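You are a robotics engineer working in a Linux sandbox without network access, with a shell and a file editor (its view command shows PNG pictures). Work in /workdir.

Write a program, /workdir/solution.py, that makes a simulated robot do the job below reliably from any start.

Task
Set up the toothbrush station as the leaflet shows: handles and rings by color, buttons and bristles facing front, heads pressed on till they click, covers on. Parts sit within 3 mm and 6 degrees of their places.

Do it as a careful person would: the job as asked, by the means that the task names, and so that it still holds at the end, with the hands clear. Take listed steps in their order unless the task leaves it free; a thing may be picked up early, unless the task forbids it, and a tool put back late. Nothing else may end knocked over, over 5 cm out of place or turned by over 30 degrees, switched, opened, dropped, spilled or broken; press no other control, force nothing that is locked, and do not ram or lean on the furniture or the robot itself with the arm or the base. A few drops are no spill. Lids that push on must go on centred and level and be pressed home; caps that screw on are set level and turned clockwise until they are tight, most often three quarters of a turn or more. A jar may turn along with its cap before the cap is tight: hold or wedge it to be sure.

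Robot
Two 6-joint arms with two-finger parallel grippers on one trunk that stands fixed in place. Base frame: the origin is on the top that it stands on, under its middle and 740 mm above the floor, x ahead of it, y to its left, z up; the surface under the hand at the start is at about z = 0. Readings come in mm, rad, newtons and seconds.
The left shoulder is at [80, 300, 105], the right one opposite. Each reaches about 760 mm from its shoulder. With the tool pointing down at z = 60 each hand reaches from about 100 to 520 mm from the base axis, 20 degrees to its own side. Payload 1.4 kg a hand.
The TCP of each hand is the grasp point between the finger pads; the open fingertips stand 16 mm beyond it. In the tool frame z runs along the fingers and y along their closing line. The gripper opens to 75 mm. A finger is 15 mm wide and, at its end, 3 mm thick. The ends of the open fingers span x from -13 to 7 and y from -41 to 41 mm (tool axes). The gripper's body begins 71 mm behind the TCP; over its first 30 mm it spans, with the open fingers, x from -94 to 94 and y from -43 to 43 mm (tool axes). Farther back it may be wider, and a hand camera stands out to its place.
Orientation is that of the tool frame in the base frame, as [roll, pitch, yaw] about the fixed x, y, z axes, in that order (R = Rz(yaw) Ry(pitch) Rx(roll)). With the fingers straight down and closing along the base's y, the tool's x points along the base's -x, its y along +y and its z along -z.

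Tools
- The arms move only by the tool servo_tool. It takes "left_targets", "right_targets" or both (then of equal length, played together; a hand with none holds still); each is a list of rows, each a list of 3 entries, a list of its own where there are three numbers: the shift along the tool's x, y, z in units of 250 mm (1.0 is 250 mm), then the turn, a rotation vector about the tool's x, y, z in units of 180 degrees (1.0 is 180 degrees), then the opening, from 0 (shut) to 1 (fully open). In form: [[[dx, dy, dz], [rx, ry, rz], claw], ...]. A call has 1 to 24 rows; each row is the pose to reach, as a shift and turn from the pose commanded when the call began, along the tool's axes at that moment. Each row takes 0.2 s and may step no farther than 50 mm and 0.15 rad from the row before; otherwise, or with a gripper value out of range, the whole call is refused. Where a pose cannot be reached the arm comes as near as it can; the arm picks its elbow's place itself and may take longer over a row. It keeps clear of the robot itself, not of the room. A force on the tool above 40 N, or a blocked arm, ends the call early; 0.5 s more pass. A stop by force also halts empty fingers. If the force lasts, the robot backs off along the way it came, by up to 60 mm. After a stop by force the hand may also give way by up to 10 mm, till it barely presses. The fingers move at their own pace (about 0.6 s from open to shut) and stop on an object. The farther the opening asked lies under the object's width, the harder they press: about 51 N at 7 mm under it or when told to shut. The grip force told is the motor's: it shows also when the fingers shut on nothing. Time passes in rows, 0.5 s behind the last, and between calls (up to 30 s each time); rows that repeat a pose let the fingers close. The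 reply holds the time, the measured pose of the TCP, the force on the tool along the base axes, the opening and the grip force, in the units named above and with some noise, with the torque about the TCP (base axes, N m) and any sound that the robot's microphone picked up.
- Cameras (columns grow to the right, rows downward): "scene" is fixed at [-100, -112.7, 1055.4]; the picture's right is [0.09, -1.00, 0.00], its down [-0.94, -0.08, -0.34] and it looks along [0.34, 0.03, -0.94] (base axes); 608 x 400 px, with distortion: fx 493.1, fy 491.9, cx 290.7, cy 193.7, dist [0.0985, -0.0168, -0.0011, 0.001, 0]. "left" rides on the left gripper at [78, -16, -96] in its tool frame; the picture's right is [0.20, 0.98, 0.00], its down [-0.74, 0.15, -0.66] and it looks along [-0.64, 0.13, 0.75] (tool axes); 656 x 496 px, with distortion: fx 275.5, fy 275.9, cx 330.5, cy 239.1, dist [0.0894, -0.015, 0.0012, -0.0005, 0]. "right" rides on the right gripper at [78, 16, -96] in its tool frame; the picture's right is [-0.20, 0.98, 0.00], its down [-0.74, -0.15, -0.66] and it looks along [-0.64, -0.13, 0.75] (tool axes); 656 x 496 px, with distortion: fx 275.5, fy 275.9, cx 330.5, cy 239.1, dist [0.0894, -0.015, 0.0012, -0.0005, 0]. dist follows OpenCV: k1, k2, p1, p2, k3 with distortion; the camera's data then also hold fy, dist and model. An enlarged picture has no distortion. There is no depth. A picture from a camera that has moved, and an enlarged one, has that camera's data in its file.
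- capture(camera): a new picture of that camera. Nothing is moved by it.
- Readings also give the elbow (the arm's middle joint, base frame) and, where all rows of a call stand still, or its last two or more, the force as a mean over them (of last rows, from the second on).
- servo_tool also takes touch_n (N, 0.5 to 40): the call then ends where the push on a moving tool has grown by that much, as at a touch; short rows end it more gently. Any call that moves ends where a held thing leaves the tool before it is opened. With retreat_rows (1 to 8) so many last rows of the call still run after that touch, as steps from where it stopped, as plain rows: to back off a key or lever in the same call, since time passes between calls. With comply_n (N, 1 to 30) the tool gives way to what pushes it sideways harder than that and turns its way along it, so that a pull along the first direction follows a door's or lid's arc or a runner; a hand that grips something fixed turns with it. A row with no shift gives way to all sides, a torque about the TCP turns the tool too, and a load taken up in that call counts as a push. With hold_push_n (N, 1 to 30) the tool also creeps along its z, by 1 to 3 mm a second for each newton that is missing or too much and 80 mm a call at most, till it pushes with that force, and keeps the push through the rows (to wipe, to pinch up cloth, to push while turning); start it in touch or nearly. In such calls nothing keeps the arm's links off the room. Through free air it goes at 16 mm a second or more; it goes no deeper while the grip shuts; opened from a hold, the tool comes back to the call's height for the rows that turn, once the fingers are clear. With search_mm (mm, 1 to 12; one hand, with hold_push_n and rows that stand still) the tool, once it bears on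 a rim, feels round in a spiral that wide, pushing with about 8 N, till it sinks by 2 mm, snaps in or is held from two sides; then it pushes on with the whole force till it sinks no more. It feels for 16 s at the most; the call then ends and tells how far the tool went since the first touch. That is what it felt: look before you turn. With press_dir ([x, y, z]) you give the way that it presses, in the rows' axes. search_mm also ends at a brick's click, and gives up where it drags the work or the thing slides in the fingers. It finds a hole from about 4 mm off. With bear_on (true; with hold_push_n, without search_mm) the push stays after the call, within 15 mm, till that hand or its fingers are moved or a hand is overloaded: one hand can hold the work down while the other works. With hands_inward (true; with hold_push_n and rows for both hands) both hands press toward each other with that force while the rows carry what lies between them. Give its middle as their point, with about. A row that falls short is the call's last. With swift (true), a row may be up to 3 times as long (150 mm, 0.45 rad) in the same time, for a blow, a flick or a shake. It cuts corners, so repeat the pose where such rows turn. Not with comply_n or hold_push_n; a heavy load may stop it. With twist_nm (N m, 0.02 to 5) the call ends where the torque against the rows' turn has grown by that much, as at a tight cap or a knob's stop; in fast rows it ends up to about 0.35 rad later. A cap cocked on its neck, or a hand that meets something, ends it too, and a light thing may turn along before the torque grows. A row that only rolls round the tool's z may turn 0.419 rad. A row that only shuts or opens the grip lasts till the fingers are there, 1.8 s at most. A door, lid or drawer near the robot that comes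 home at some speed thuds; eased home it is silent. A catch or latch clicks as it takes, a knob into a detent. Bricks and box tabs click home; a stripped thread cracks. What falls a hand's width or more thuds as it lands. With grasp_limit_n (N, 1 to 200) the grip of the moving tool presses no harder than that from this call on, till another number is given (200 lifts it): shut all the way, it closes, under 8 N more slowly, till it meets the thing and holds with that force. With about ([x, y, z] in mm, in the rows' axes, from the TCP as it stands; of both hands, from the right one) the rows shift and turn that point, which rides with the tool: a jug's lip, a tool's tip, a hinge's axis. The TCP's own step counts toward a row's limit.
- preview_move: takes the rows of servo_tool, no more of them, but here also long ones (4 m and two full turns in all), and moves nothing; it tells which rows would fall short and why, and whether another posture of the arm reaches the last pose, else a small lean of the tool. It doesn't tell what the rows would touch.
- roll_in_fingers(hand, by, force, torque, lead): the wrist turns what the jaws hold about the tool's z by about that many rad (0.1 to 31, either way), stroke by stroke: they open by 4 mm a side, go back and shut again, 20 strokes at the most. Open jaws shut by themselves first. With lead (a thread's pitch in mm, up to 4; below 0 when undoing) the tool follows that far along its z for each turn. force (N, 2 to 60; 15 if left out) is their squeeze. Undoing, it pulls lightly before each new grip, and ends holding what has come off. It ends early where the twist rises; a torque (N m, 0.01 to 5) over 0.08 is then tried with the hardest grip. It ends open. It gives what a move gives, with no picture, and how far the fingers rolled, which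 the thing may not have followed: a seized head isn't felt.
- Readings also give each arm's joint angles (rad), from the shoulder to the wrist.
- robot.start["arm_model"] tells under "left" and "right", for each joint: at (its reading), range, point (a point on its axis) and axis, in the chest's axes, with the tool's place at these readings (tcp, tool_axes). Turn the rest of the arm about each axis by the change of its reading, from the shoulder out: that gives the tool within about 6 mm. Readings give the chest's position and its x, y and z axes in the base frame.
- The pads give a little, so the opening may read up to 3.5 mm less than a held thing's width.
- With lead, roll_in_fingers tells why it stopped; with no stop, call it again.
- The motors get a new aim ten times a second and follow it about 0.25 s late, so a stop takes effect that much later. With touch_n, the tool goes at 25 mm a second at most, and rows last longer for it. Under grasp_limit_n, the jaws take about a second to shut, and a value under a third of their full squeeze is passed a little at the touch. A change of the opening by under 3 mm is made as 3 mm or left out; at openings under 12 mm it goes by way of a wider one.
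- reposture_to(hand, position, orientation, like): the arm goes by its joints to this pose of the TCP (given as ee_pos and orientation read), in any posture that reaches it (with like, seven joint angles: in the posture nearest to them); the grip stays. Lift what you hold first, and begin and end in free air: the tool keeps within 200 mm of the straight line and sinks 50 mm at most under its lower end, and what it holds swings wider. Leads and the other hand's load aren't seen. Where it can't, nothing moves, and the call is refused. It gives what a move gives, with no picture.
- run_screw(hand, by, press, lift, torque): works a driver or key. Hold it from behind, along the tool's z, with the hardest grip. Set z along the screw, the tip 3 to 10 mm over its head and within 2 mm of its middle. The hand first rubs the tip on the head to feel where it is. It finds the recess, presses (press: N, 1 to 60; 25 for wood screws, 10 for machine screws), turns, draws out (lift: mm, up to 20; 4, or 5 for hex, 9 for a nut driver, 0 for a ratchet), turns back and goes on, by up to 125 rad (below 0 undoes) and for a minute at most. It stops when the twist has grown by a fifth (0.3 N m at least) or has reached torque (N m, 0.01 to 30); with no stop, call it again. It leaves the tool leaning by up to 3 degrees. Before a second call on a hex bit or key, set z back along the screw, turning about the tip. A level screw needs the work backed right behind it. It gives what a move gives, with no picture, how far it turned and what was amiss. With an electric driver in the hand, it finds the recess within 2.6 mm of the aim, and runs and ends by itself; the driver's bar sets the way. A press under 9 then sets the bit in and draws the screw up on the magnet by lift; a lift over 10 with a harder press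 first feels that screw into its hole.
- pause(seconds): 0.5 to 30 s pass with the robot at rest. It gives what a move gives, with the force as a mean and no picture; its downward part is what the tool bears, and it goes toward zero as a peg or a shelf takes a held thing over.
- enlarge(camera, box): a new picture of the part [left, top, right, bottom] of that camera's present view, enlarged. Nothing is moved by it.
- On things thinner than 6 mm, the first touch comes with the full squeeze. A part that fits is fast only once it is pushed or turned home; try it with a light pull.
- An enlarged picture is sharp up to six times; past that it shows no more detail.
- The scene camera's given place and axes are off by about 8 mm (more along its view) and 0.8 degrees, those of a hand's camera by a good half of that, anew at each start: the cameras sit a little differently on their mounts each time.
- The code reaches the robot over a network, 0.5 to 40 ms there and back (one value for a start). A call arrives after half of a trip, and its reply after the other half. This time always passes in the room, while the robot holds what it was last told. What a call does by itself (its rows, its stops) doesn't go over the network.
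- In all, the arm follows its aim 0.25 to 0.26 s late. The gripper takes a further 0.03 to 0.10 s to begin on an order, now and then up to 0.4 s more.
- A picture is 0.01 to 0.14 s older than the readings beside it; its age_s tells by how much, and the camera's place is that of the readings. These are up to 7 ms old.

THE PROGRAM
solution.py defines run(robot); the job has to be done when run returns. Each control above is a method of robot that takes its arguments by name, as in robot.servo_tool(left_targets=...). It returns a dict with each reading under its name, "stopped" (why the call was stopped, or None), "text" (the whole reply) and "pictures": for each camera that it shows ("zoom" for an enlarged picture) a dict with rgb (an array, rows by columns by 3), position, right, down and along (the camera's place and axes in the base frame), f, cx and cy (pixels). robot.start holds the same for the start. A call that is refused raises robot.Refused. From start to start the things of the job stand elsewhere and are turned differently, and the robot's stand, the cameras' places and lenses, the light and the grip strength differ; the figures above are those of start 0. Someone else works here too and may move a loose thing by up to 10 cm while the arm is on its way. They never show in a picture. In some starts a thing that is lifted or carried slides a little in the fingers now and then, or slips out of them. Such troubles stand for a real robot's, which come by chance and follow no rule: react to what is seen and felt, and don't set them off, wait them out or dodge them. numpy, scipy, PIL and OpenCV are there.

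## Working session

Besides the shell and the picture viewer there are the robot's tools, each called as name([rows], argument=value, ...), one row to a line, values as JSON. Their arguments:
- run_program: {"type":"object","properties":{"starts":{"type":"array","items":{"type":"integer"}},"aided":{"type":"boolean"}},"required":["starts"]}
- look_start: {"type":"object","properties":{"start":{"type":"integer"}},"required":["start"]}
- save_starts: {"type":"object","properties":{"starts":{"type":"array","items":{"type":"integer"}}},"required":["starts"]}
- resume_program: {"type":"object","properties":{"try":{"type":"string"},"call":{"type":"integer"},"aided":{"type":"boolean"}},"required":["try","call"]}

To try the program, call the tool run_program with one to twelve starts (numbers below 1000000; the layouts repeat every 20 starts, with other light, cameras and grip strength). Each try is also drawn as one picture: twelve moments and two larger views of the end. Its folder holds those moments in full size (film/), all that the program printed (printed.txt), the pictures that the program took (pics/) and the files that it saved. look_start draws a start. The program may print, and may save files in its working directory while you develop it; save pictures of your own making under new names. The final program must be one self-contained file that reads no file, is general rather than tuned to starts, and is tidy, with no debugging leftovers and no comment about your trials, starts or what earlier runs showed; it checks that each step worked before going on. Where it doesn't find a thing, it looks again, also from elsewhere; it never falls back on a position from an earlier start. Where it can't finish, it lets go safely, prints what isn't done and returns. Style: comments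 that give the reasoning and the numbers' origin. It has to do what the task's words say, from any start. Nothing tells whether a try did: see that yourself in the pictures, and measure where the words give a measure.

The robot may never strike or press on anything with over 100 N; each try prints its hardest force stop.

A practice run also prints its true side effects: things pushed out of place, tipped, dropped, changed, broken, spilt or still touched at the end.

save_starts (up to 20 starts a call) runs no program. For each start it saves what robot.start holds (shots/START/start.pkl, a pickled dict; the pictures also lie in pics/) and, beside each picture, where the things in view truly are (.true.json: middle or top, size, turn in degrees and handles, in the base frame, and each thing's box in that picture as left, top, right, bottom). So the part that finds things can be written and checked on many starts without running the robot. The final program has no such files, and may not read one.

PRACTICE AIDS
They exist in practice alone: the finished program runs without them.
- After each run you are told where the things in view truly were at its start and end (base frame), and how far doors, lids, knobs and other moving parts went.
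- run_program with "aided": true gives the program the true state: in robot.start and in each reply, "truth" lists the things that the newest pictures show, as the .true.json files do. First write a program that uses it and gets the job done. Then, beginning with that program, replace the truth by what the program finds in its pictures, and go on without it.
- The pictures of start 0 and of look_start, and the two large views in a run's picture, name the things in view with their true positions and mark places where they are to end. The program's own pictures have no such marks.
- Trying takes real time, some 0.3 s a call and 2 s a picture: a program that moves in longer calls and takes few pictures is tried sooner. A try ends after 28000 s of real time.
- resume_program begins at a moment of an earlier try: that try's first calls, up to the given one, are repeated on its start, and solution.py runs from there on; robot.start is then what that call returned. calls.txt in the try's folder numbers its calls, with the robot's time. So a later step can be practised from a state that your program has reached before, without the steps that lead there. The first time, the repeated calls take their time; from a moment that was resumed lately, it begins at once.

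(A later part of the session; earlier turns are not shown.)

run_program(starts=[100,101,102,103,104,105,106,107,108,109,110,111], aided=true)

```text
start 100: the program ran to its end; ended at 1370 s after 1129 calls; force stops 0; side effects: none; picture: runs/039_start100/film.png
truly, at the start (base frame, mm): toothbrush station middle [306.0, -97.0, 18.0], turned -84.0 degrees; drip insert middle [236.0, -435.0, 12.0], turned -101.0 degrees; rinsing tumbler middle [318.0, -518.0, 40.0], turned -101.0 degrees; travel toothpaste middle [345.0, -385.0, 47.0], turned -101.0 degrees; floss pot middle [332.0, -450.0, 21.0], turned -101.0 degrees; blue brush handle middle [403.0, 160.0, 74.0], turned -90.0 degrees; blue name ring middle [282.0, 220.0, 9.0], turned -90.0 degrees; bristle cover middle [222.0, 265.0, 19.0], turned 28.0 degrees; pink brush handle middle [403.0, 280.0, 74.0], turned -90.0 degrees; pink name ring middle [282.0, 100.0, 9.0], turned -90.0 degrees; bristle cover middle [225.0, 220.0, 19.0], turned -90.0 degrees; green brush handle middle [403.0, 100.0, 74.0], turned -90.0 degrees; green name ring middle [282.0, 280.0, 9.0], turned -90.0 degrees; bristle cover middle [225.0, 160.0, 19.0], turned -90.0 degrees; orange brush handle middle [403.0, 220.0, 74.0], turned -90.0 degrees; orange name ring middle [282.0, 160.0, 9.0], turned -90.0 degrees
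truly, at the end (base frame, mm): toothbrush station middle [208.0, -14.0, 18.0], turned 179.0 degrees; drip insert middle [209.0, 16.0, 20.0], turned 179.0 degrees; rinsing tumbler middle [264.0, 14.0, 52.0], turned -72.0 degrees; travel toothpaste middle [202.0, 17.0, 59.0], turned 177.0 degrees; floss pot middle [148.0, 17.0, 33.0], turned -105.0 degrees; blue brush handle middle [304.0, -53.0, 82.0], turned 179.0 degrees; blue name ring middle [304.0, -53.0, 129.0], turned 159.0 degrees; bristle cover middle [113.0, -46.0, 188.0], turned -1.0 degrees; pink brush handle middle [240.0, -53.0, 82.0], turned -178.0 degrees; pink name ring middle [239.0, -53.0, 129.0], turned -118.0 degrees; bristle cover middle [175.0, -47.0, 188.0], turned 178.0 degrees; green brush handle middle [176.0, -52.0, 82.0], turned 179.0 degrees; green name ring middle [176.0, -52.0, 129.0], turned -163.0 degrees; bristle cover middle [303.0, -50.0, 188.0], turned 180.0 degrees; orange brush handle middle [112.0, -51.0, 82.0], turned 180.0 degrees; orange name ring middle [112.0, -51.0, 129.0], turned -146.0 degrees
The station is set up.

start 101: the program ran to its end; ended at 1473 s after 1256 calls; force stops 0; side effects: none; picture: runs/039_start101/film.png
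truly, at the start (base frame, mm): toothbrush station middle [275.0, -80.0, 18.0], turned -16.0 degrees; drip insert middle [235.0, -459.0, 12.0], turned -82.0 degrees; rinsing tumbler middle [320.0, -529.0, 40.0], turned 113.0 degrees; travel toothpaste middle [320.0, -376.0, 47.0], turned -82.0 degrees; floss pot middle [309.0, -437.0, 21.0], turned 26.0 degrees; blue brush handle middle [403.0, 160.0, 74.0], turned -90.0 degrees; blue name ring middle [282.0, 220.0, 9.0], turned -90.0 degrees; bristle cover middle [212.0, 283.0, 19.0], turned 11.0 degrees; pink brush handle middle [403.0, 280.0, 74.0], turned -90.0 degrees; pink name ring middle [276.0, 107.0, 9.0], turned -73.0 degrees; bristle cover middle [225.0, 220.0, 19.0], turned -90.0 degrees; green brush handle middle [403.0, 100.0, 74.0], turned -90.0 degrees; green name ring middle [282.0, 280.0, 9.0], turned -90.0 degrees; bristle cover middle [225.0, 160.0, 19.0], turned -90.0 degrees; orange brush handle middle [403.0, 220.0, 74.0], turned -90.0 degrees; orange name ring middle [288.0, 175.0, 9.0], turned 151.0 degrees
truly, at the end (base frame, mm): toothbrush station middle [206.0, -19.0, 18.0], turned -178.0 degrees; drip insert middle [205.0, 9.0, 20.0], turned -178.0 degrees; rinsing tumbler middle [260.0, 12.0, 52.0], turned 152.0 degrees; travel toothpaste middle [199.0, 9.0, 59.0], turned 179.0 degrees; floss pot middle [145.0, 7.0, 33.0], turned 76.0 degrees; blue brush handle middle [303.0, -54.0, 82.0], turned 179.0 degrees; blue name ring middle [303.0, -53.0, 129.0], turned -143.0 degrees; bristle cover middle [113.0, -55.0, 188.0], turned -180.0 degrees; pink brush handle middle [240.0, -56.0, 82.0], turned -178.0 degrees; pink name ring middle [240.0, -56.0, 129.0], turned -126.0 degrees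; bristle cover middle [174.0, -56.0, 188.0], turned -177.0 degrees; green brush handle middle [175.0, -58.0, 82.0], turned -178.0 degrees; green name ring middle [175.0, -59.0, 129.0], turned 169.0 degrees; bristle cover middle [302.0, -49.0, 188.0], turned -178.0 degrees; orange brush handle middle [112.0, -60.0, 82.0], turned -178.0 degrees; orange name ring middle [112.0, -61.0, 129.0], turned 90.0 degrees
The station is set up.

start 102: the program ran to its end; ended at 1473 s after 1233 calls; force stops 0; side effects: none; picture: runs/039_start102/film.png
truly, at the start (base frame, mm): toothbrush station middle [303.0, -217.0, 18.0], turned -91.0 degrees; drip insert middle [236.0, -555.0, 12.0], turned -82.0 degrees; rinsing tumbler middle [341.0, -608.0, 40.0], turned -82.0 degrees; travel toothpaste middle [323.0, -473.0, 47.0], turned -82.0 degrees; floss pot middle [332.0, -538.0, 21.0], turned -82.0 degrees; blue brush handle middle [401.0, 65.0, 74.0], turned -88.0 degrees; blue name ring middle [279.0, 122.0, 9.0], turned -88.0 degrees; bristle cover middle [220.0, 180.0, 19.0], turned -88.0 degrees; pink brush handle middle [398.0, 185.0, 74.0], turned -88.0 degrees; pink name ring middle [282.0, 2.0, 9.0], turned -88.0 degrees; bristle cover middle [206.0, 128.0, 19.0], turned 37.0 degrees; green brush handle middle [403.0, 5.0, 74.0], turned -88.0 degrees; green name ring middle [266.0, 164.0, 9.0], turned 104.0 degrees; bristle cover middle [223.0, 80.0, 19.0], turned -124.0 degrees; orange brush handle middle [400.0, 125.0, 74.0], turned -88.0 degrees; orange name ring middle [280.0, 62.0, 9.0], turned -88.0 degrees
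truly, at the end (base frame, mm): toothbrush station middle [216.0, -113.0, 18.0], turned 179.0 degrees; drip insert middle [217.0, -83.0, 20.0], turned 179.0 degrees; rinsing tumbler middle [272.0, -85.0, 52.0], turned 3.0 degrees; travel toothpaste middle [212.0, -82.0, 59.0], turned 178.0 degrees; floss pot middle [157.0, -82.0, 33.0], turned -32.0 degrees; blue brush handle middle [312.0, -152.0, 82.0], turned 179.0 degrees; blue name ring middle [311.0, -152.0, 129.0], turned -120.0 degrees; bristle cover middle [247.0, -147.0, 188.0], turned 177.0 degrees; pink brush handle middle [247.0, -151.0, 82.0], turned 175.0 degrees; pink name ring middle [246.0, -152.0, 129.0], turned -116.0 degrees; bristle cover middle [119.0, -145.0, 188.0], turned -1.0 degrees; green brush handle middle [184.0, -151.0, 82.0], turned 177.0 degrees; green name ring middle [184.0, -151.0, 129.0], turned 8.0 degrees; bristle cover middle [312.0, -149.0, 188.0], turned 178.0 degrees; orange brush handle middle [120.0, -149.0, 82.0], turned 178.0 degrees; orange name ring middle [120.0, -149.0, 129.0], turned -136.0 degrees
The station is set up.

start 103: the program ran to its end; ended at 1383 s after 1178 calls; force stops 0; side effects: none; picture: runs/039_start103/film.png
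truly, at the start (base frame, mm): toothbrush station middle [292.0, -64.0, 18.0], turned 164.0 degrees; drip insert middle [232.0, -452.0, 12.0], turned -95.0 degrees; rinsing tumbler middle [323.0, -526.0, 40.0], turned -95.0 degrees; travel toothpaste middle [335.0, -391.0, 47.0], turned -95.0 degrees; floss pot middle [329.0, -457.0, 21.0], turned -95.0 degrees; blue brush handle middle [403.0, 160.0, 74.0], turned -90.0 degrees; blue name ring middle [282.0, 220.0, 9.0], turned -90.0 degrees; bristle cover middle [227.0, 295.0, 19.0], turned -26.0 degrees; pink brush handle middle [403.0, 280.0, 74.0], turned -90.0 degrees; pink name ring middle [282.0, 100.0, 9.0], turned -90.0 degrees; bristle cover middle [244.0, 213.0, 19.0], turned 129.0 degrees; green brush handle middle [403.0, 100.0, 74.0], turned -90.0 degrees; green name ring middle [270.0, 291.0, 9.0], turned 34.0 degrees; bristle cover middle [225.0, 160.0, 19.0], turned -90.0 degrees; orange brush handle middle [403.0, 220.0, 74.0], turned -90.0 degrees; orange name ring middle [282.0, 160.0, 9.0], turned -90.0 degrees
truly, at the end (base frame, mm): toothbrush station middle [208.0, -19.0, 18.0], turned 180.0 degrees; drip insert middle [208.0, 11.0, 20.0], turned 180.0 degrees; rinsing tumbler middle [263.0, 12.0, 52.0], turned -79.0 degrees; travel toothpaste middle [201.0, 12.0, 59.0], turned 178.0 degrees; floss pot middle [147.0, 11.0, 33.0], turned -46.0 degrees; blue brush handle middle [304.0, -57.0, 82.0], turned 180.0 degrees; blue name ring middle [303.0, -58.0, 129.0], turned 141.0 degrees; bristle cover middle [112.0, -54.0, 188.0], turned -180.0 degrees; pink brush handle middle [240.0, -57.0, 82.0], turned 179.0 degrees; pink name ring middle [240.0, -57.0, 129.0], turned -136.0 degrees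; bristle cover middle [240.0, -52.0, 188.0], turned -2.0 degrees; green brush handle middle [176.0, -57.0, 82.0], turned 179.0 degrees; green name ring middle [176.0, -56.0, 129.0], turned -142.0 degrees; bristle cover middle [304.0, -53.0, 188.0], turned -180.0 degrees; orange brush handle middle [113.0, -57.0, 82.0], turned -180.0 degrees; orange name ring middle [113.0, -56.0, 129.0], turned -152.0 degrees
The station is set up.

start 104: the program ran to its end; ended at 1357 s after 1129 calls; force stops 0; side effects: none; picture: runs/039_start104/film.png
truly, at the start (base frame, mm): toothbrush station middle [282.0, -116.0, 18.0], turned -120.0 degrees; drip insert middle [231.0, -459.0, 12.0], turned -86.0 degrees; rinsing tumbler middle [332.0, -518.0, 40.0], turned -86.0 degrees; travel toothpaste middle [322.0, -382.0, 47.0], turned -86.0 degrees; floss pot middle [327.0, -448.0, 21.0], turned -86.0 degrees; blue brush handle middle [403.0, 160.0, 74.0], turned -90.0 degrees; blue name ring middle [282.0, 220.0, 9.0], turned -90.0 degrees; bristle cover middle [225.0, 280.0, 19.0], turned -90.0 degrees; pink brush handle middle [403.0, 280.0, 74.0], turned -90.0 degrees; pink name ring middle [282.0, 100.0, 9.0], turned -90.0 degrees; bristle cover middle [225.0, 220.0, 19.0], turned -90.0 degrees; green brush handle middle [403.0, 100.0, 74.0], turned -90.0 degrees; green name ring middle [270.0, 282.0, 9.0], turned 138.0 degrees; bristle cover middle [225.0, 160.0, 19.0], turned -90.0 degrees; orange brush handle middle [403.0, 220.0, 74.0], turned -90.0 degrees; orange name ring middle [282.0, 160.0, 9.0], turned -90.0 degrees
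truly, at the end (base frame, mm): toothbrush station middle [222.0, -18.0, 18.0], turned 180.0 degrees; drip insert middle [221.0, 12.0, 20.0], turned 180.0 degrees; rinsing tumbler middle [277.0, 11.0, 52.0], turned -42.0 degrees; travel toothpaste middle [216.0, 12.0, 59.0], turned 177.0 degrees; floss pot middle [162.0, 12.0, 33.0], turned -34.0 degrees; blue brush handle middle [317.0, -57.0, 82.0], turned 178.0 degrees; blue name ring middle [317.0, -57.0, 129.0], turned 157.0 degrees; bristle cover middle [125.0, -51.0, 188.0], turned 179.0 degrees; pink brush handle middle [253.0, -56.0, 82.0], turned 179.0 degrees; pink name ring middle [253.0, -56.0, 129.0], turned -148.0 degrees; bristle cover middle [189.0, -53.0, 188.0], turned -180.0 degrees; green brush handle middle [189.0, -56.0, 82.0], turned 178.0 degrees; green name ring middle [188.0, -55.0, 129.0], turned 16.0 degrees; bristle cover middle [316.0, -53.0, 188.0], turned 180.0 degrees; orange brush handle middle [126.0, -56.0, 82.0], turned 180.0 degrees; orange name ring middle [125.0, -56.0, 129.0], turned -145.0 degrees
The station is set up.

start 105: the program ran to its end; ended at 1493 s after 1160 calls; force stops 0; side effects: none; picture: runs/039_start105/film.png
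truly, at the start (base frame, mm): toothbrush station middle [306.0, -85.0, 18.0], turned 103.0 degrees; drip insert middle [239.0, -412.0, 12.0], turned -105.0 degrees; rinsing tumbler middle [294.0, -491.0, 40.0], turned 62.0 degrees; travel toothpaste middle [351.0, -370.0, 47.0], turned -105.0 degrees; floss pot middle [334.0, -434.0, 21.0], turned -105.0 degrees; blue brush handle middle [403.0, 210.0, 74.0], turned -90.0 degrees; blue name ring middle [282.0, 270.0, 9.0], turned -90.0 degrees; bristle cover middle [225.0, 330.0, 19.0], turned -90.0 degrees; pink brush handle middle [403.0, 330.0, 74.0], turned -90.0 degrees; pink name ring middle [290.0, 159.0, 9.0], turned -128.0 degrees; bristle cover middle [225.0, 270.0, 19.0], turned -90.0 degrees; green brush handle middle [403.0, 150.0, 74.0], turned -90.0 degrees; green name ring middle [282.0, 330.0, 9.0], turned -90.0 degrees; bristle cover middle [225.0, 210.0, 19.0], turned -90.0 degrees; orange brush handle middle [403.0, 270.0, 74.0], turned -90.0 degrees; orange name ring middle [282.0, 210.0, 9.0], turned -90.0 degrees
truly, at the end (base frame, mm): toothbrush station middle [225.0, 29.0, 18.0], turned 177.0 degrees; drip insert middle [459.0, 111.0, 17.0], turned -128.0 degrees; rinsing tumbler middle [294.0, -491.0, 40.0], turned 62.0 degrees; travel toothpaste middle [351.0, -370.0, 47.0], turned -105.0 degrees; floss pot middle [334.0, -434.0, 21.0], turned -105.0 degrees; blue brush handle middle [319.0, -14.0, 82.0], turned 176.0 degrees; blue name ring middle [319.0, -14.0, 129.0], turned 160.0 degrees; bristle cover middle [127.0, -1.0, 188.0], turned 177.0 degrees; pink brush handle middle [256.0, -11.0, 82.0], turned 176.0 degrees; pink name ring middle [256.0, -10.0, 129.0], turned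 165.0 degrees; bristle cover middle [192.0, -4.0, 188.0], turned 177.0 degrees; green brush handle middle [191.0, -7.0, 82.0], turned 176.0 degrees; green name ring middle [190.0, -6.0, 129.0], turned 162.0 degrees; bristle cover middle [319.0, -11.0, 188.0], turned 177.0 degrees; orange brush handle middle [127.0, -3.0, 82.0], turned 177.0 degrees; orange name ring middle [126.0, -3.0, 129.0], turned -148.0 degrees
Stopped: the drip insert can't be found.
Not done: drip insert, tumbler, toothpaste, floss.

start 106: the program ran to its end; ended at 1513 s after 1239 calls; force stops 0; side effects: none; picture: runs/039_start106/film.png
truly, at the start (base frame, mm): toothbrush station middle [277.0, -86.0, 18.0], turned -78.0 degrees; drip insert middle [236.0, -399.0, 12.0], turned -93.0 degrees; rinsing tumbler middle [330.0, -469.0, 40.0], turned -93.0 degrees; travel toothpaste middle [336.0, -333.0, 47.0], turned -93.0 degrees; floss pot middle [333.0, -399.0, 21.0], turned -93.0 degrees; blue brush handle middle [403.0, 210.0, 74.0], turned -90.0 degrees; blue name ring middle [282.0, 270.0, 9.0], turned -90.0 degrees; bristle cover middle [225.0, 330.0, 19.0], turned -90.0 degrees; pink brush handle middle [403.0, 330.0, 74.0], turned -90.0 degrees; pink name ring middle [282.0, 150.0, 9.0], turned -90.0 degrees; bristle cover middle [225.0, 270.0, 19.0], turned -90.0 degrees; green brush handle middle [403.0, 150.0, 74.0], turned -90.0 degrees; green name ring middle [270.0, 340.0, 9.0], turned 147.0 degrees; bristle cover middle [211.0, 195.0, 19.0], turned -116.0 degrees; orange brush handle middle [403.0, 270.0, 74.0], turned -90.0 degrees; orange name ring middle [282.0, 210.0, 9.0], turned -90.0 degrees
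truly, at the end (base frame, mm): toothbrush station middle [219.0, 30.0, 18.0], turned 179.0 degrees; drip insert middle [219.0, 60.0, 20.0], turned 179.0 degrees; rinsing tumbler middle [275.0, 60.0, 52.0], turned -60.0 degrees; travel toothpaste middle [213.0, 60.0, 59.0], turned 179.0 degrees; floss pot middle [159.0, 62.0, 33.0], turned -105.0 degrees; blue brush handle middle [315.0, -9.0, 82.0], turned 179.0 degrees; blue name ring middle [314.0, -8.0, 129.0], turned 162.0 degrees; bristle cover middle [123.0, -3.0, 188.0], turned -1.0 degrees; pink brush handle middle [251.0, -9.0, 82.0], turned 176.0 degrees; pink name ring middle [251.0, -9.0, 129.0], turned -141.0 degrees; bristle cover middle [250.0, -6.0, 188.0], turned 179.0 degrees; green brush handle middle [187.0, -7.0, 82.0], turned 179.0 degrees; green name ring middle [187.0, -7.0, 129.0], turned -28.0 degrees; bristle cover middle [187.0, -4.0, 188.0], turned 179.0 degrees; orange brush handle middle [123.0, -6.0, 82.0], turned 179.0 degrees; orange name ring middle [123.0, -7.0, 129.0], turned -159.0 degrees
The station is set up.

start 107: the program ran to its end; ended at 1425 s after 1209 calls; force stops 0; side effects: none; picture: runs/039_start107/film.png
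truly, at the start (base frame, mm): toothbrush station middle [267.0, -64.0, 18.0], turned -175.0 degrees; drip insert middle [233.0, -441.0, 12.0], turned -90.0 degrees; rinsing tumbler middle [330.0, -507.0, 40.0], turned -90.0 degrees; travel toothpaste middle [331.0, -371.0, 47.0], turned -90.0 degrees; floss pot middle [330.0, -437.0, 21.0], turned -90.0 degrees; blue brush handle middle [403.0, 160.0, 74.0], turned -90.0 degrees; blue name ring middle [282.0, 220.0, 9.0], turned -90.0 degrees; bristle cover middle [218.0, 298.0, 19.0], turned 98.0 degrees; pink brush handle middle [403.0, 280.0, 74.0], turned -90.0 degrees; pink name ring middle [282.0, 100.0, 9.0], turned -90.0 degrees; bristle cover middle [225.0, 220.0, 19.0], turned -90.0 degrees; green brush handle middle [403.0, 100.0, 74.0], turned -90.0 degrees; green name ring middle [282.0, 280.0, 9.0], turned -90.0 degrees; bristle cover middle [216.0, 145.0, 19.0], turned 100.0 degrees; orange brush handle middle [403.0, 220.0, 74.0], turned -90.0 degrees; orange name ring middle [282.0, 160.0, 9.0], turned -90.0 degrees
truly, at the end (base frame, mm): toothbrush station middle [217.0, -19.0, 18.0], turned 179.0 degrees; drip insert middle [218.0, 11.0, 20.0], turned 179.0 degrees; rinsing tumbler middle [272.0, 10.0, 52.0], turned -55.0 degrees; travel toothpaste middle [211.0, 12.0, 59.0], turned 176.0 degrees; floss pot middle [158.0, 12.0, 33.0], turned -34.0 degrees; blue brush handle middle [312.0, -60.0, 82.0], turned 178.0 degrees; blue name ring middle [313.0, -60.0, 129.0], turned 157.0 degrees; bristle cover middle [121.0, -52.0, 188.0], turned -2.0 degrees; pink brush handle middle [248.0, -58.0, 82.0], turned 177.0 degrees; pink name ring middle [249.0, -58.0, 129.0], turned -153.0 degrees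; bristle cover middle [185.0, -52.0, 188.0], turned 180.0 degrees; green brush handle middle [184.0, -56.0, 82.0], turned 178.0 degrees; green name ring middle [184.0, -57.0, 129.0], turned -173.0 degrees; bristle cover middle [313.0, -56.0, 188.0], turned -2.0 degrees; orange brush handle middle [121.0, -55.0, 82.0], turned 180.0 degrees; orange name ring middle [121.0, -54.0, 129.0], turned -156.0 degrees
The station is set up.

start 108: the program ran to its end; ended at 61 s after 31 calls; force stops 0; side effects: none; picture: runs/039_start108/film.png
truly, at the start (base frame, mm): toothbrush station middle [293.0, -147.0, 18.0], turned -76.0 degrees; drip insert middle [239.0, -423.0, 12.0], turned -94.0 degrees; rinsing tumbler middle [332.0, -495.0, 40.0], turned -94.0 degrees; travel toothpaste middle [340.0, -359.0, 47.0], turned -94.0 degrees; floss pot middle [336.0, -425.0, 21.0], turned -94.0 degrees; blue brush handle middle [403.0, 160.0, 74.0], turned -90.0 degrees; blue name ring middle [282.0, 220.0, 9.0], turned -90.0 degrees; bristle cover middle [225.0, 280.0, 19.0], turned -90.0 degrees; pink brush handle middle [403.0, 280.0, 74.0], turned -90.0 degrees; pink name ring middle [282.0, 100.0, 9.0], turned -90.0 degrees; bristle cover middle [225.0, 220.0, 19.0], turned -90.0 degrees; green brush handle middle [403.0, 100.0, 74.0], turned -90.0 degrees; green name ring middle [274.0, 298.0, 9.0], turned -157.0 degrees; bristle cover middle [225.0, 160.0, 19.0], turned -90.0 degrees; orange brush handle middle [403.0, 220.0, 74.0], turned -90.0 degrees; orange name ring middle [269.0, 174.0, 9.0], turned -172.0 degrees
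truly, at the end (base frame, mm): toothbrush station middle [293.0, -147.0, 18.0], turned -76.0 degrees; drip insert middle [239.0, -423.0, 12.0], turned -94.0 degrees; rinsing tumbler middle [332.0, -495.0, 40.0], turned -94.0 degrees; travel toothpaste middle [340.0, -359.0, 47.0], turned -94.0 degrees; floss pot middle [336.0, -425.0, 21.0], turned -94.0 degrees; blue brush handle middle [403.0, 160.0, 74.0], turned -90.0 degrees; blue name ring middle [282.0, 220.0, 9.0], turned -90.0 degrees; bristle cover middle [225.0, 280.0, 19.0], turned -90.0 degrees; pink brush handle middle [403.0, 280.0, 74.0], turned -90.0 degrees; pink name ring middle [282.0, 100.0, 9.0], turned -90.0 degrees; bristle cover middle [225.0, 220.0, 19.0], turned -90.0 degrees; green brush handle middle [403.0, 100.0, 74.0], turned -90.0 degrees; green name ring middle [274.0, 298.0, 9.0], turned -157.0 degrees; bristle cover middle [225.0, 160.0, 19.0], turned -90.0 degrees; orange brush handle middle [403.0, 220.0, 74.0], turned -90.0 degrees; orange name ring middle [269.0, 174.0, 9.0], turned -172.0 degrees
    raise LinAlgError('%d-dimensional array given. Array must be '
            'at least two-dimensional' % a.ndim)
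numpy.linalg.LinAlgError: 0-dimensional array given. Array must be at least two-dimensional

start 109: the program ran to its end; ended at 63 s after 35 calls; force stops 0; side effects: none; picture: runs/039_start109/film.png
truly, at the start (base frame, mm): toothbrush station middle [246.0, -135.0, 18.0], turned -83.0 degrees; drip insert middle [232.0, -427.0, 12.0], turned -89.0 degrees; rinsing tumbler middle [330.0, -492.0, 40.0], turned -89.0 degrees; travel toothpaste middle [329.0, -356.0, 47.0], turned -89.0 degrees; floss pot middle [230.0, -563.0, 17.0], turned -31.0 degrees; blue brush handle middle [403.0, 160.0, 74.0], turned -90.0 degrees; blue name ring middle [282.0, 220.0, 9.0], turned -90.0 degrees; bristle cover middle [225.0, 280.0, 19.0], turned -90.0 degrees; pink brush handle middle [403.0, 280.0, 74.0], turned -90.0 degrees; pink name ring middle [282.0, 100.0, 9.0], turned -90.0 degrees; bristle cover middle [225.0, 220.0, 19.0], turned -90.0 degrees; green brush handle middle [403.0, 100.0, 74.0], turned -90.0 degrees; green name ring middle [282.0, 280.0, 9.0], turned -90.0 degrees; bristle cover middle [227.0, 174.0, 19.0], turned 0.0 degrees; orange brush handle middle [403.0, 220.0, 74.0], turned -90.0 degrees; orange name ring middle [282.0, 160.0, 9.0], turned -90.0 degrees
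truly, at the end (base frame, mm): toothbrush station middle [246.0, -135.0, 18.0], turned -83.0 degrees; drip insert middle [232.0, -427.0, 12.0], turned -89.0 degrees; rinsing tumbler middle [330.0, -492.0, 40.0], turned -89.0 degrees; travel toothpaste middle [329.0, -356.0, 47.0], turned -89.0 degrees; floss pot middle [230.0, -563.0, 17.0], turned -31.0 degrees; blue brush handle middle [403.0, 160.0, 74.0], turned -90.0 degrees; blue name ring middle [282.0, 220.0, 9.0], turned -90.0 degrees; bristle cover middle [225.0, 280.0, 19.0], turned -90.0 degrees; pink brush handle middle [403.0, 280.0, 74.0], turned -90.0 degrees; pink name ring middle [282.0, 100.0, 9.0], turned -90.0 degrees; bristle cover middle [225.0, 220.0, 19.0], turned -90.0 degrees; green brush handle middle [403.0, 100.0, 74.0], turned -90.0 degrees; green name ring middle [282.0, 280.0, 9.0], turned -90.0 degrees; bristle cover middle [227.0, 174.0, 19.0], turned 0.0 degrees; orange brush handle middle [403.0, 220.0, 74.0], turned -90.0 degrees; orange name ring middle [282.0, 160.0, 9.0], turned -90.0 degrees
    raise LinAlgError('%d-dimensional array given. Array must be '
            'at least two-dimensional' % a.ndim)
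numpy.linalg.LinAlgError: 0-dimensional array given. Array must be at least two-dimensional

start 110: the program ran to its end; ended at 63 s after 34 calls; force stops 0; side effects: none; picture: runs/039_start110/film.png
truly, at the start (base frame, mm): toothbrush station middle [275.0, -107.0, 18.0], turned 153.0 degrees; drip insert middle [245.0, -436.0, 12.0], turned 97.0 degrees; rinsing tumbler middle [334.0, -502.0, 40.0], turned -89.0 degrees; travel toothpaste middle [331.0, -366.0, 47.0], turned -89.0 degrees; floss pot middle [332.0, -432.0, 21.0], turned -89.0 degrees; blue brush handle middle [401.0, 169.0, 74.0], turned -90.0 degrees; blue name ring middle [280.0, 228.0, 9.0], turned -90.0 degrees; bristle cover middle [223.0, 288.0, 19.0], turned -90.0 degrees; pink brush handle middle [401.0, 289.0, 74.0], turned -90.0 degrees; pink name ring middle [271.0, 118.0, 9.0], turned -81.0 degrees; bristle cover middle [223.0, 228.0, 19.0], turned -90.0 degrees; green brush handle middle [401.0, 109.0, 74.0], turned -90.0 degrees; green name ring middle [280.0, 288.0, 9.0], turned -90.0 degrees; bristle cover middle [223.0, 168.0, 19.0], turned -90.0 degrees; orange brush handle middle [401.0, 229.0, 74.0], turned -90.0 degrees; orange name ring middle [280.0, 168.0, 9.0], turned -90.0 degrees
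truly, at the end (base frame, mm): toothbrush station middle [275.0, -107.0, 18.0], turned 153.0 degrees; drip insert middle [245.0, -436.0, 12.0], turned 97.0 degrees; rinsing tumbler middle [334.0, -502.0, 40.0], turned -89.0 degrees; travel toothpaste middle [331.0, -366.0, 47.0], turned -89.0 degrees; floss pot middle [332.0, -432.0, 21.0], turned -89.0 degrees; blue brush handle middle [401.0, 169.0, 74.0], turned -90.0 degrees; blue name ring middle [280.0, 228.0, 9.0], turned -90.0 degrees; bristle cover middle [223.0, 288.0, 19.0], turned -90.0 degrees; pink brush handle middle [401.0, 289.0, 74.0], turned -90.0 degrees; pink name ring middle [271.0, 118.0, 9.0], turned -81.0 degrees; bristle cover middle [223.0, 228.0, 19.0], turned -90.0 degrees; green brush handle middle [401.0, 109.0, 74.0], turned -90.0 degrees; green name ring middle [280.0, 288.0, 9.0], turned -90.0 degrees; bristle cover middle [223.0, 168.0, 19.0], turned -90.0 degrees; orange brush handle middle [401.0, 229.0, 74.0], turned -90.0 degrees; orange name ring middle [280.0, 168.0, 9.0], turned -90.0 degrees
    raise LinAlgError('%d-dimensional array given. Array must be '
            'at least two-dimensional' % a.ndim)
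numpy.linalg.LinAlgError: 0-dimensional array given. Array must be at least two-dimensional

start 111: the program ran to its end; ended at 1518 s after 1258 calls; force stops 0; side effects: none; picture: runs/039_start111/film.png
truly, at the start (base frame, mm): toothbrush station middle [213.0, -154.0, 18.0], turned -90.0 degrees; drip insert middle [189.0, -454.0, 12.0], turned -87.0 degrees; rinsing tumbler middle [265.0, -531.0, 40.0], turned 21.0 degrees; travel toothpaste middle [281.0, -378.0, 47.0], turned -87.0 degrees; floss pot middle [285.0, -444.0, 21.0], turned -87.0 degrees; blue brush handle middle [353.0, 160.0, 74.0], turned -90.0 degrees; blue name ring middle [231.0, 236.0, 9.0], turned -3.0 degrees; bristle cover middle [175.0, 280.0, 19.0], turned -90.0 degrees; pink brush handle middle [353.0, 280.0, 74.0], turned -90.0 degrees; pink name ring middle [232.0, 100.0, 9.0], turned -90.0 degrees; bristle cover middle [175.0, 220.0, 19.0], turned -90.0 degrees; green brush handle middle [353.0, 100.0, 74.0], turned -90.0 degrees; green name ring middle [234.0, 294.0, 9.0], turned -134.0 degrees; bristle cover middle [175.0, 160.0, 19.0], turned -90.0 degrees; orange brush handle middle [353.0, 220.0, 74.0], turned -90.0 degrees; orange name ring middle [220.0, 172.0, 9.0], turned 105.0 degrees
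truly, at the end (base frame, mm): toothbrush station middle [214.0, -20.0, 18.0], turned -177.0 degrees; drip insert middle [212.0, 8.0, 20.0], turned -177.0 degrees; rinsing tumbler middle [266.0, 12.0, 52.0], turned 82.0 degrees; travel toothpaste middle [205.0, 9.0, 59.0], turned 3.0 degrees; floss pot middle [153.0, 5.0, 33.0], turned 32.0 degrees; blue brush handle middle [311.0, -53.0, 82.0], turned -177.0 degrees; blue name ring middle [311.0, -53.0, 129.0], turned -128.0 degrees; bristle cover middle [121.0, -59.0, 188.0], turned -177.0 degrees; pink brush handle middle [247.0, -56.0, 82.0], turned -178.0 degrees; pink name ring middle [247.0, -55.0, 129.0], turned -76.0 degrees; bristle cover middle [182.0, -56.0, 188.0], turned -176.0 degrees; green brush handle middle [183.0, -59.0, 82.0], turned -177.0 degrees; green name ring middle [183.0, -59.0, 129.0], turned 49.0 degrees; bristle cover middle [312.0, -48.0, 188.0], turned -177.0 degrees; orange brush handle middle [120.0, -62.0, 82.0], turned -177.0 degrees; orange name ring middle [120.0, -61.0, 129.0], turned 98.0 degrees
The station is set up.
```

```bash
cd /workdir; for s in 108 109 110; do echo == $s; cut -c1-220 runs/039_start$s/log.txt | tail -42; done
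```

```text
== 108

During handling of the above exception, another exception occurred:

Traceback (most recent call last):
  File "solution.py", line 2536, in run
    try: f(robot)
         ~^^^^^^^
  File "solution.py", line 2587, in run
    spy=Spy(robot); _run(spy); log('END',spy.n,spy.last.get('clock'))
                    ~~~~^^^^^
  File "solution.py", line 2494, in run
    set_up(bench)
    ~~~~~~^^^^^^^
  File "solution.py", line 2581, in set_up
    if bench.station.pose is None: _set_up(bench); checkpoint(bench,'setup')
                                   ~~~~~~~^^^^^^^
  File "solution.py", line 1868, in set_up
    survey_handles(bench)
    ~~~~~~~~~~~~~~^^^^^^^
  File "solution.py", line 1727, in survey_handles
    scan(bench, arm, missing, np.array([380.0, 190, 0]), 220)
    ~~~~^^^^^^^^^^^^^^^^^^^^^^^^^^^^^^^^^^^^^^^^^^^^^^^^^^^^^
  File "solution.py", line 1616, in scan
    picture, missing, tried = picture or look_round(bench, arm, around, wanted), list(wanted), set()
                                         ~~~~~~~~~~^^^^^^^^^^^^^^^^^^^^^^^^^^^^
  File "solution.py", line 1586, in look_round
    on_tray = [part for part in loose if part.pose[2, 3] < 10 and bench.on_tray(part.pose[:3, 3])]
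                                                                  ~~~~~~~~~~~~~^^^^^^^^^^^^^^^^^^
  File "solution.py", line 1372, in on_tray
    x, y, _ = carry(inverse(self.tray.pose), point)
                    ~~~~~~~^^^^^^^^^^^^^^^^
  File "solution.py", line 51, in inverse
    return np.linalg.inv(T)
           ~~~~~~~~~~~~~^^^
numpy.linalg.LinAlgError: 0-dimensional array given. Array must be at least two-dimensional

== 109

During handling of the above exception, another exception occurred:

Traceback (most recent call last):
  File "solution.py", line 2536, in run
    try: f(robot)
         ~^^^^^^^
  File "solution.py", line 2587, in run
    spy=Spy(robot); _run(spy); log('END',spy.n,spy.last.get('clock'))
                    ~~~~^^^^^
  File "solution.py", line 2494, in run
    set_up(bench)
    ~~~~~~^^^^^^^
  File "solution.py", line 2581, in set_up
    if bench.station.pose is None: _set_up(bench); checkpoint(bench,'setup')
                                   ~~~~~~~^^^^^^^
  File "solution.py", line 1868, in set_up
    survey_handles(bench)
    ~~~~~~~~~~~~~~^^^^^^^
  File "solution.py", line 1727, in survey_handles
    scan(bench, arm, missing, np.array([380.0, 190, 0]), 220)
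    ~~~~^^^^^^^^^^^^^^^^^^^^^^^^^^^^^^^^^^^^^^^^^^^^^^^^^^^^^
  File "solution.py", line 1616, in scan
    picture, missing, tried = picture or look_round(bench, arm, around, wanted), list(wanted), set()
                                         ~~~~~~~~~~^^^^^^^^^^^^^^^^^^^^^^^^^^^^
  File "solution.py", line 1586, in look_round
    on_tray = [part for part in loose if part.pose[2, 3] < 10 and bench.on_tray(part.pose[:3, 3])]
                                                                  ~~~~~~~~~~~~~^^^^^^^^^^^^^^^^^^
  File "solution.py", line 1372, in on_tray
    x, y, _ = carry(inverse(self.tray.pose), point)
                    ~~~~~~~^^^^^^^^^^^^^^^^
  File "solution.py", line 51, in inverse
    return np.linalg.inv(T)
           ~~~~~~~~~~~~~^^^
numpy.linalg.LinAlgError: 0-dimensional array given. Array must be at least two-dimensional

== 110

During handling of the above exception, another exception occurred:

Traceback (most recent call last):
  File "solution.py", line 2536, in run
    try: f(robot)
         ~^^^^^^^
  File "solution.py", line 2587, in run
    spy=Spy(robot); _run(spy); log('END',spy.n,spy.last.get('clock'))
                    ~~~~^^^^^
  File "solution.py", line 2494, in run
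    set_up(bench)
    ~~~~~~^^^^^^^
  File "solution.py", line 2581, in set_up
    if bench.station.pose is None: _set_up(bench); checkpoint(bench,'setup')
                                   ~~~~~~~^^^^^^^
  File "solution.py", line 1868, in set_up
    survey_handles(bench)
    ~~~~~~~~~~~~~~^^^^^^^
  File "solution.py", line 1727, in survey_handles
    scan(bench, arm, missing, np.array([380.0, 190, 0]), 220)
    ~~~~^^^^^^^^^^^^^^^^^^^^^^^^^^^^^^^^^^^^^^^^^^^^^^^^^^^^^
  File "solution.py", line 1616, in scan
    picture, missing, tried = picture or look_round(bench, arm, around, wanted), list(wanted), set()
                                         ~~~~~~~~~~^^^^^^^^^^^^^^^^^^^^^^^^^^^^
  File "solution.py", line 1586, in look_round
    on_tray = [part for part in loose if part.pose[2, 3] < 10 and bench.on_tray(part.pose[:3, 3])]
                                                                  ~~~~~~~~~~~~~^^^^^^^^^^^^^^^^^^
  File "solution.py", line 1372, in on_tray
    x, y, _ = carry(inverse(self.tray.pose), point)
                    ~~~~~~~^^^^^^^^^^^^^^^^
  File "solution.py", line 51, in inverse
    return np.linalg.inv(T)
           ~~~~~~~~~~~~~^^^
numpy.linalg.LinAlgError: 0-dimensional array given. Array must be at least two-dimensional
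```

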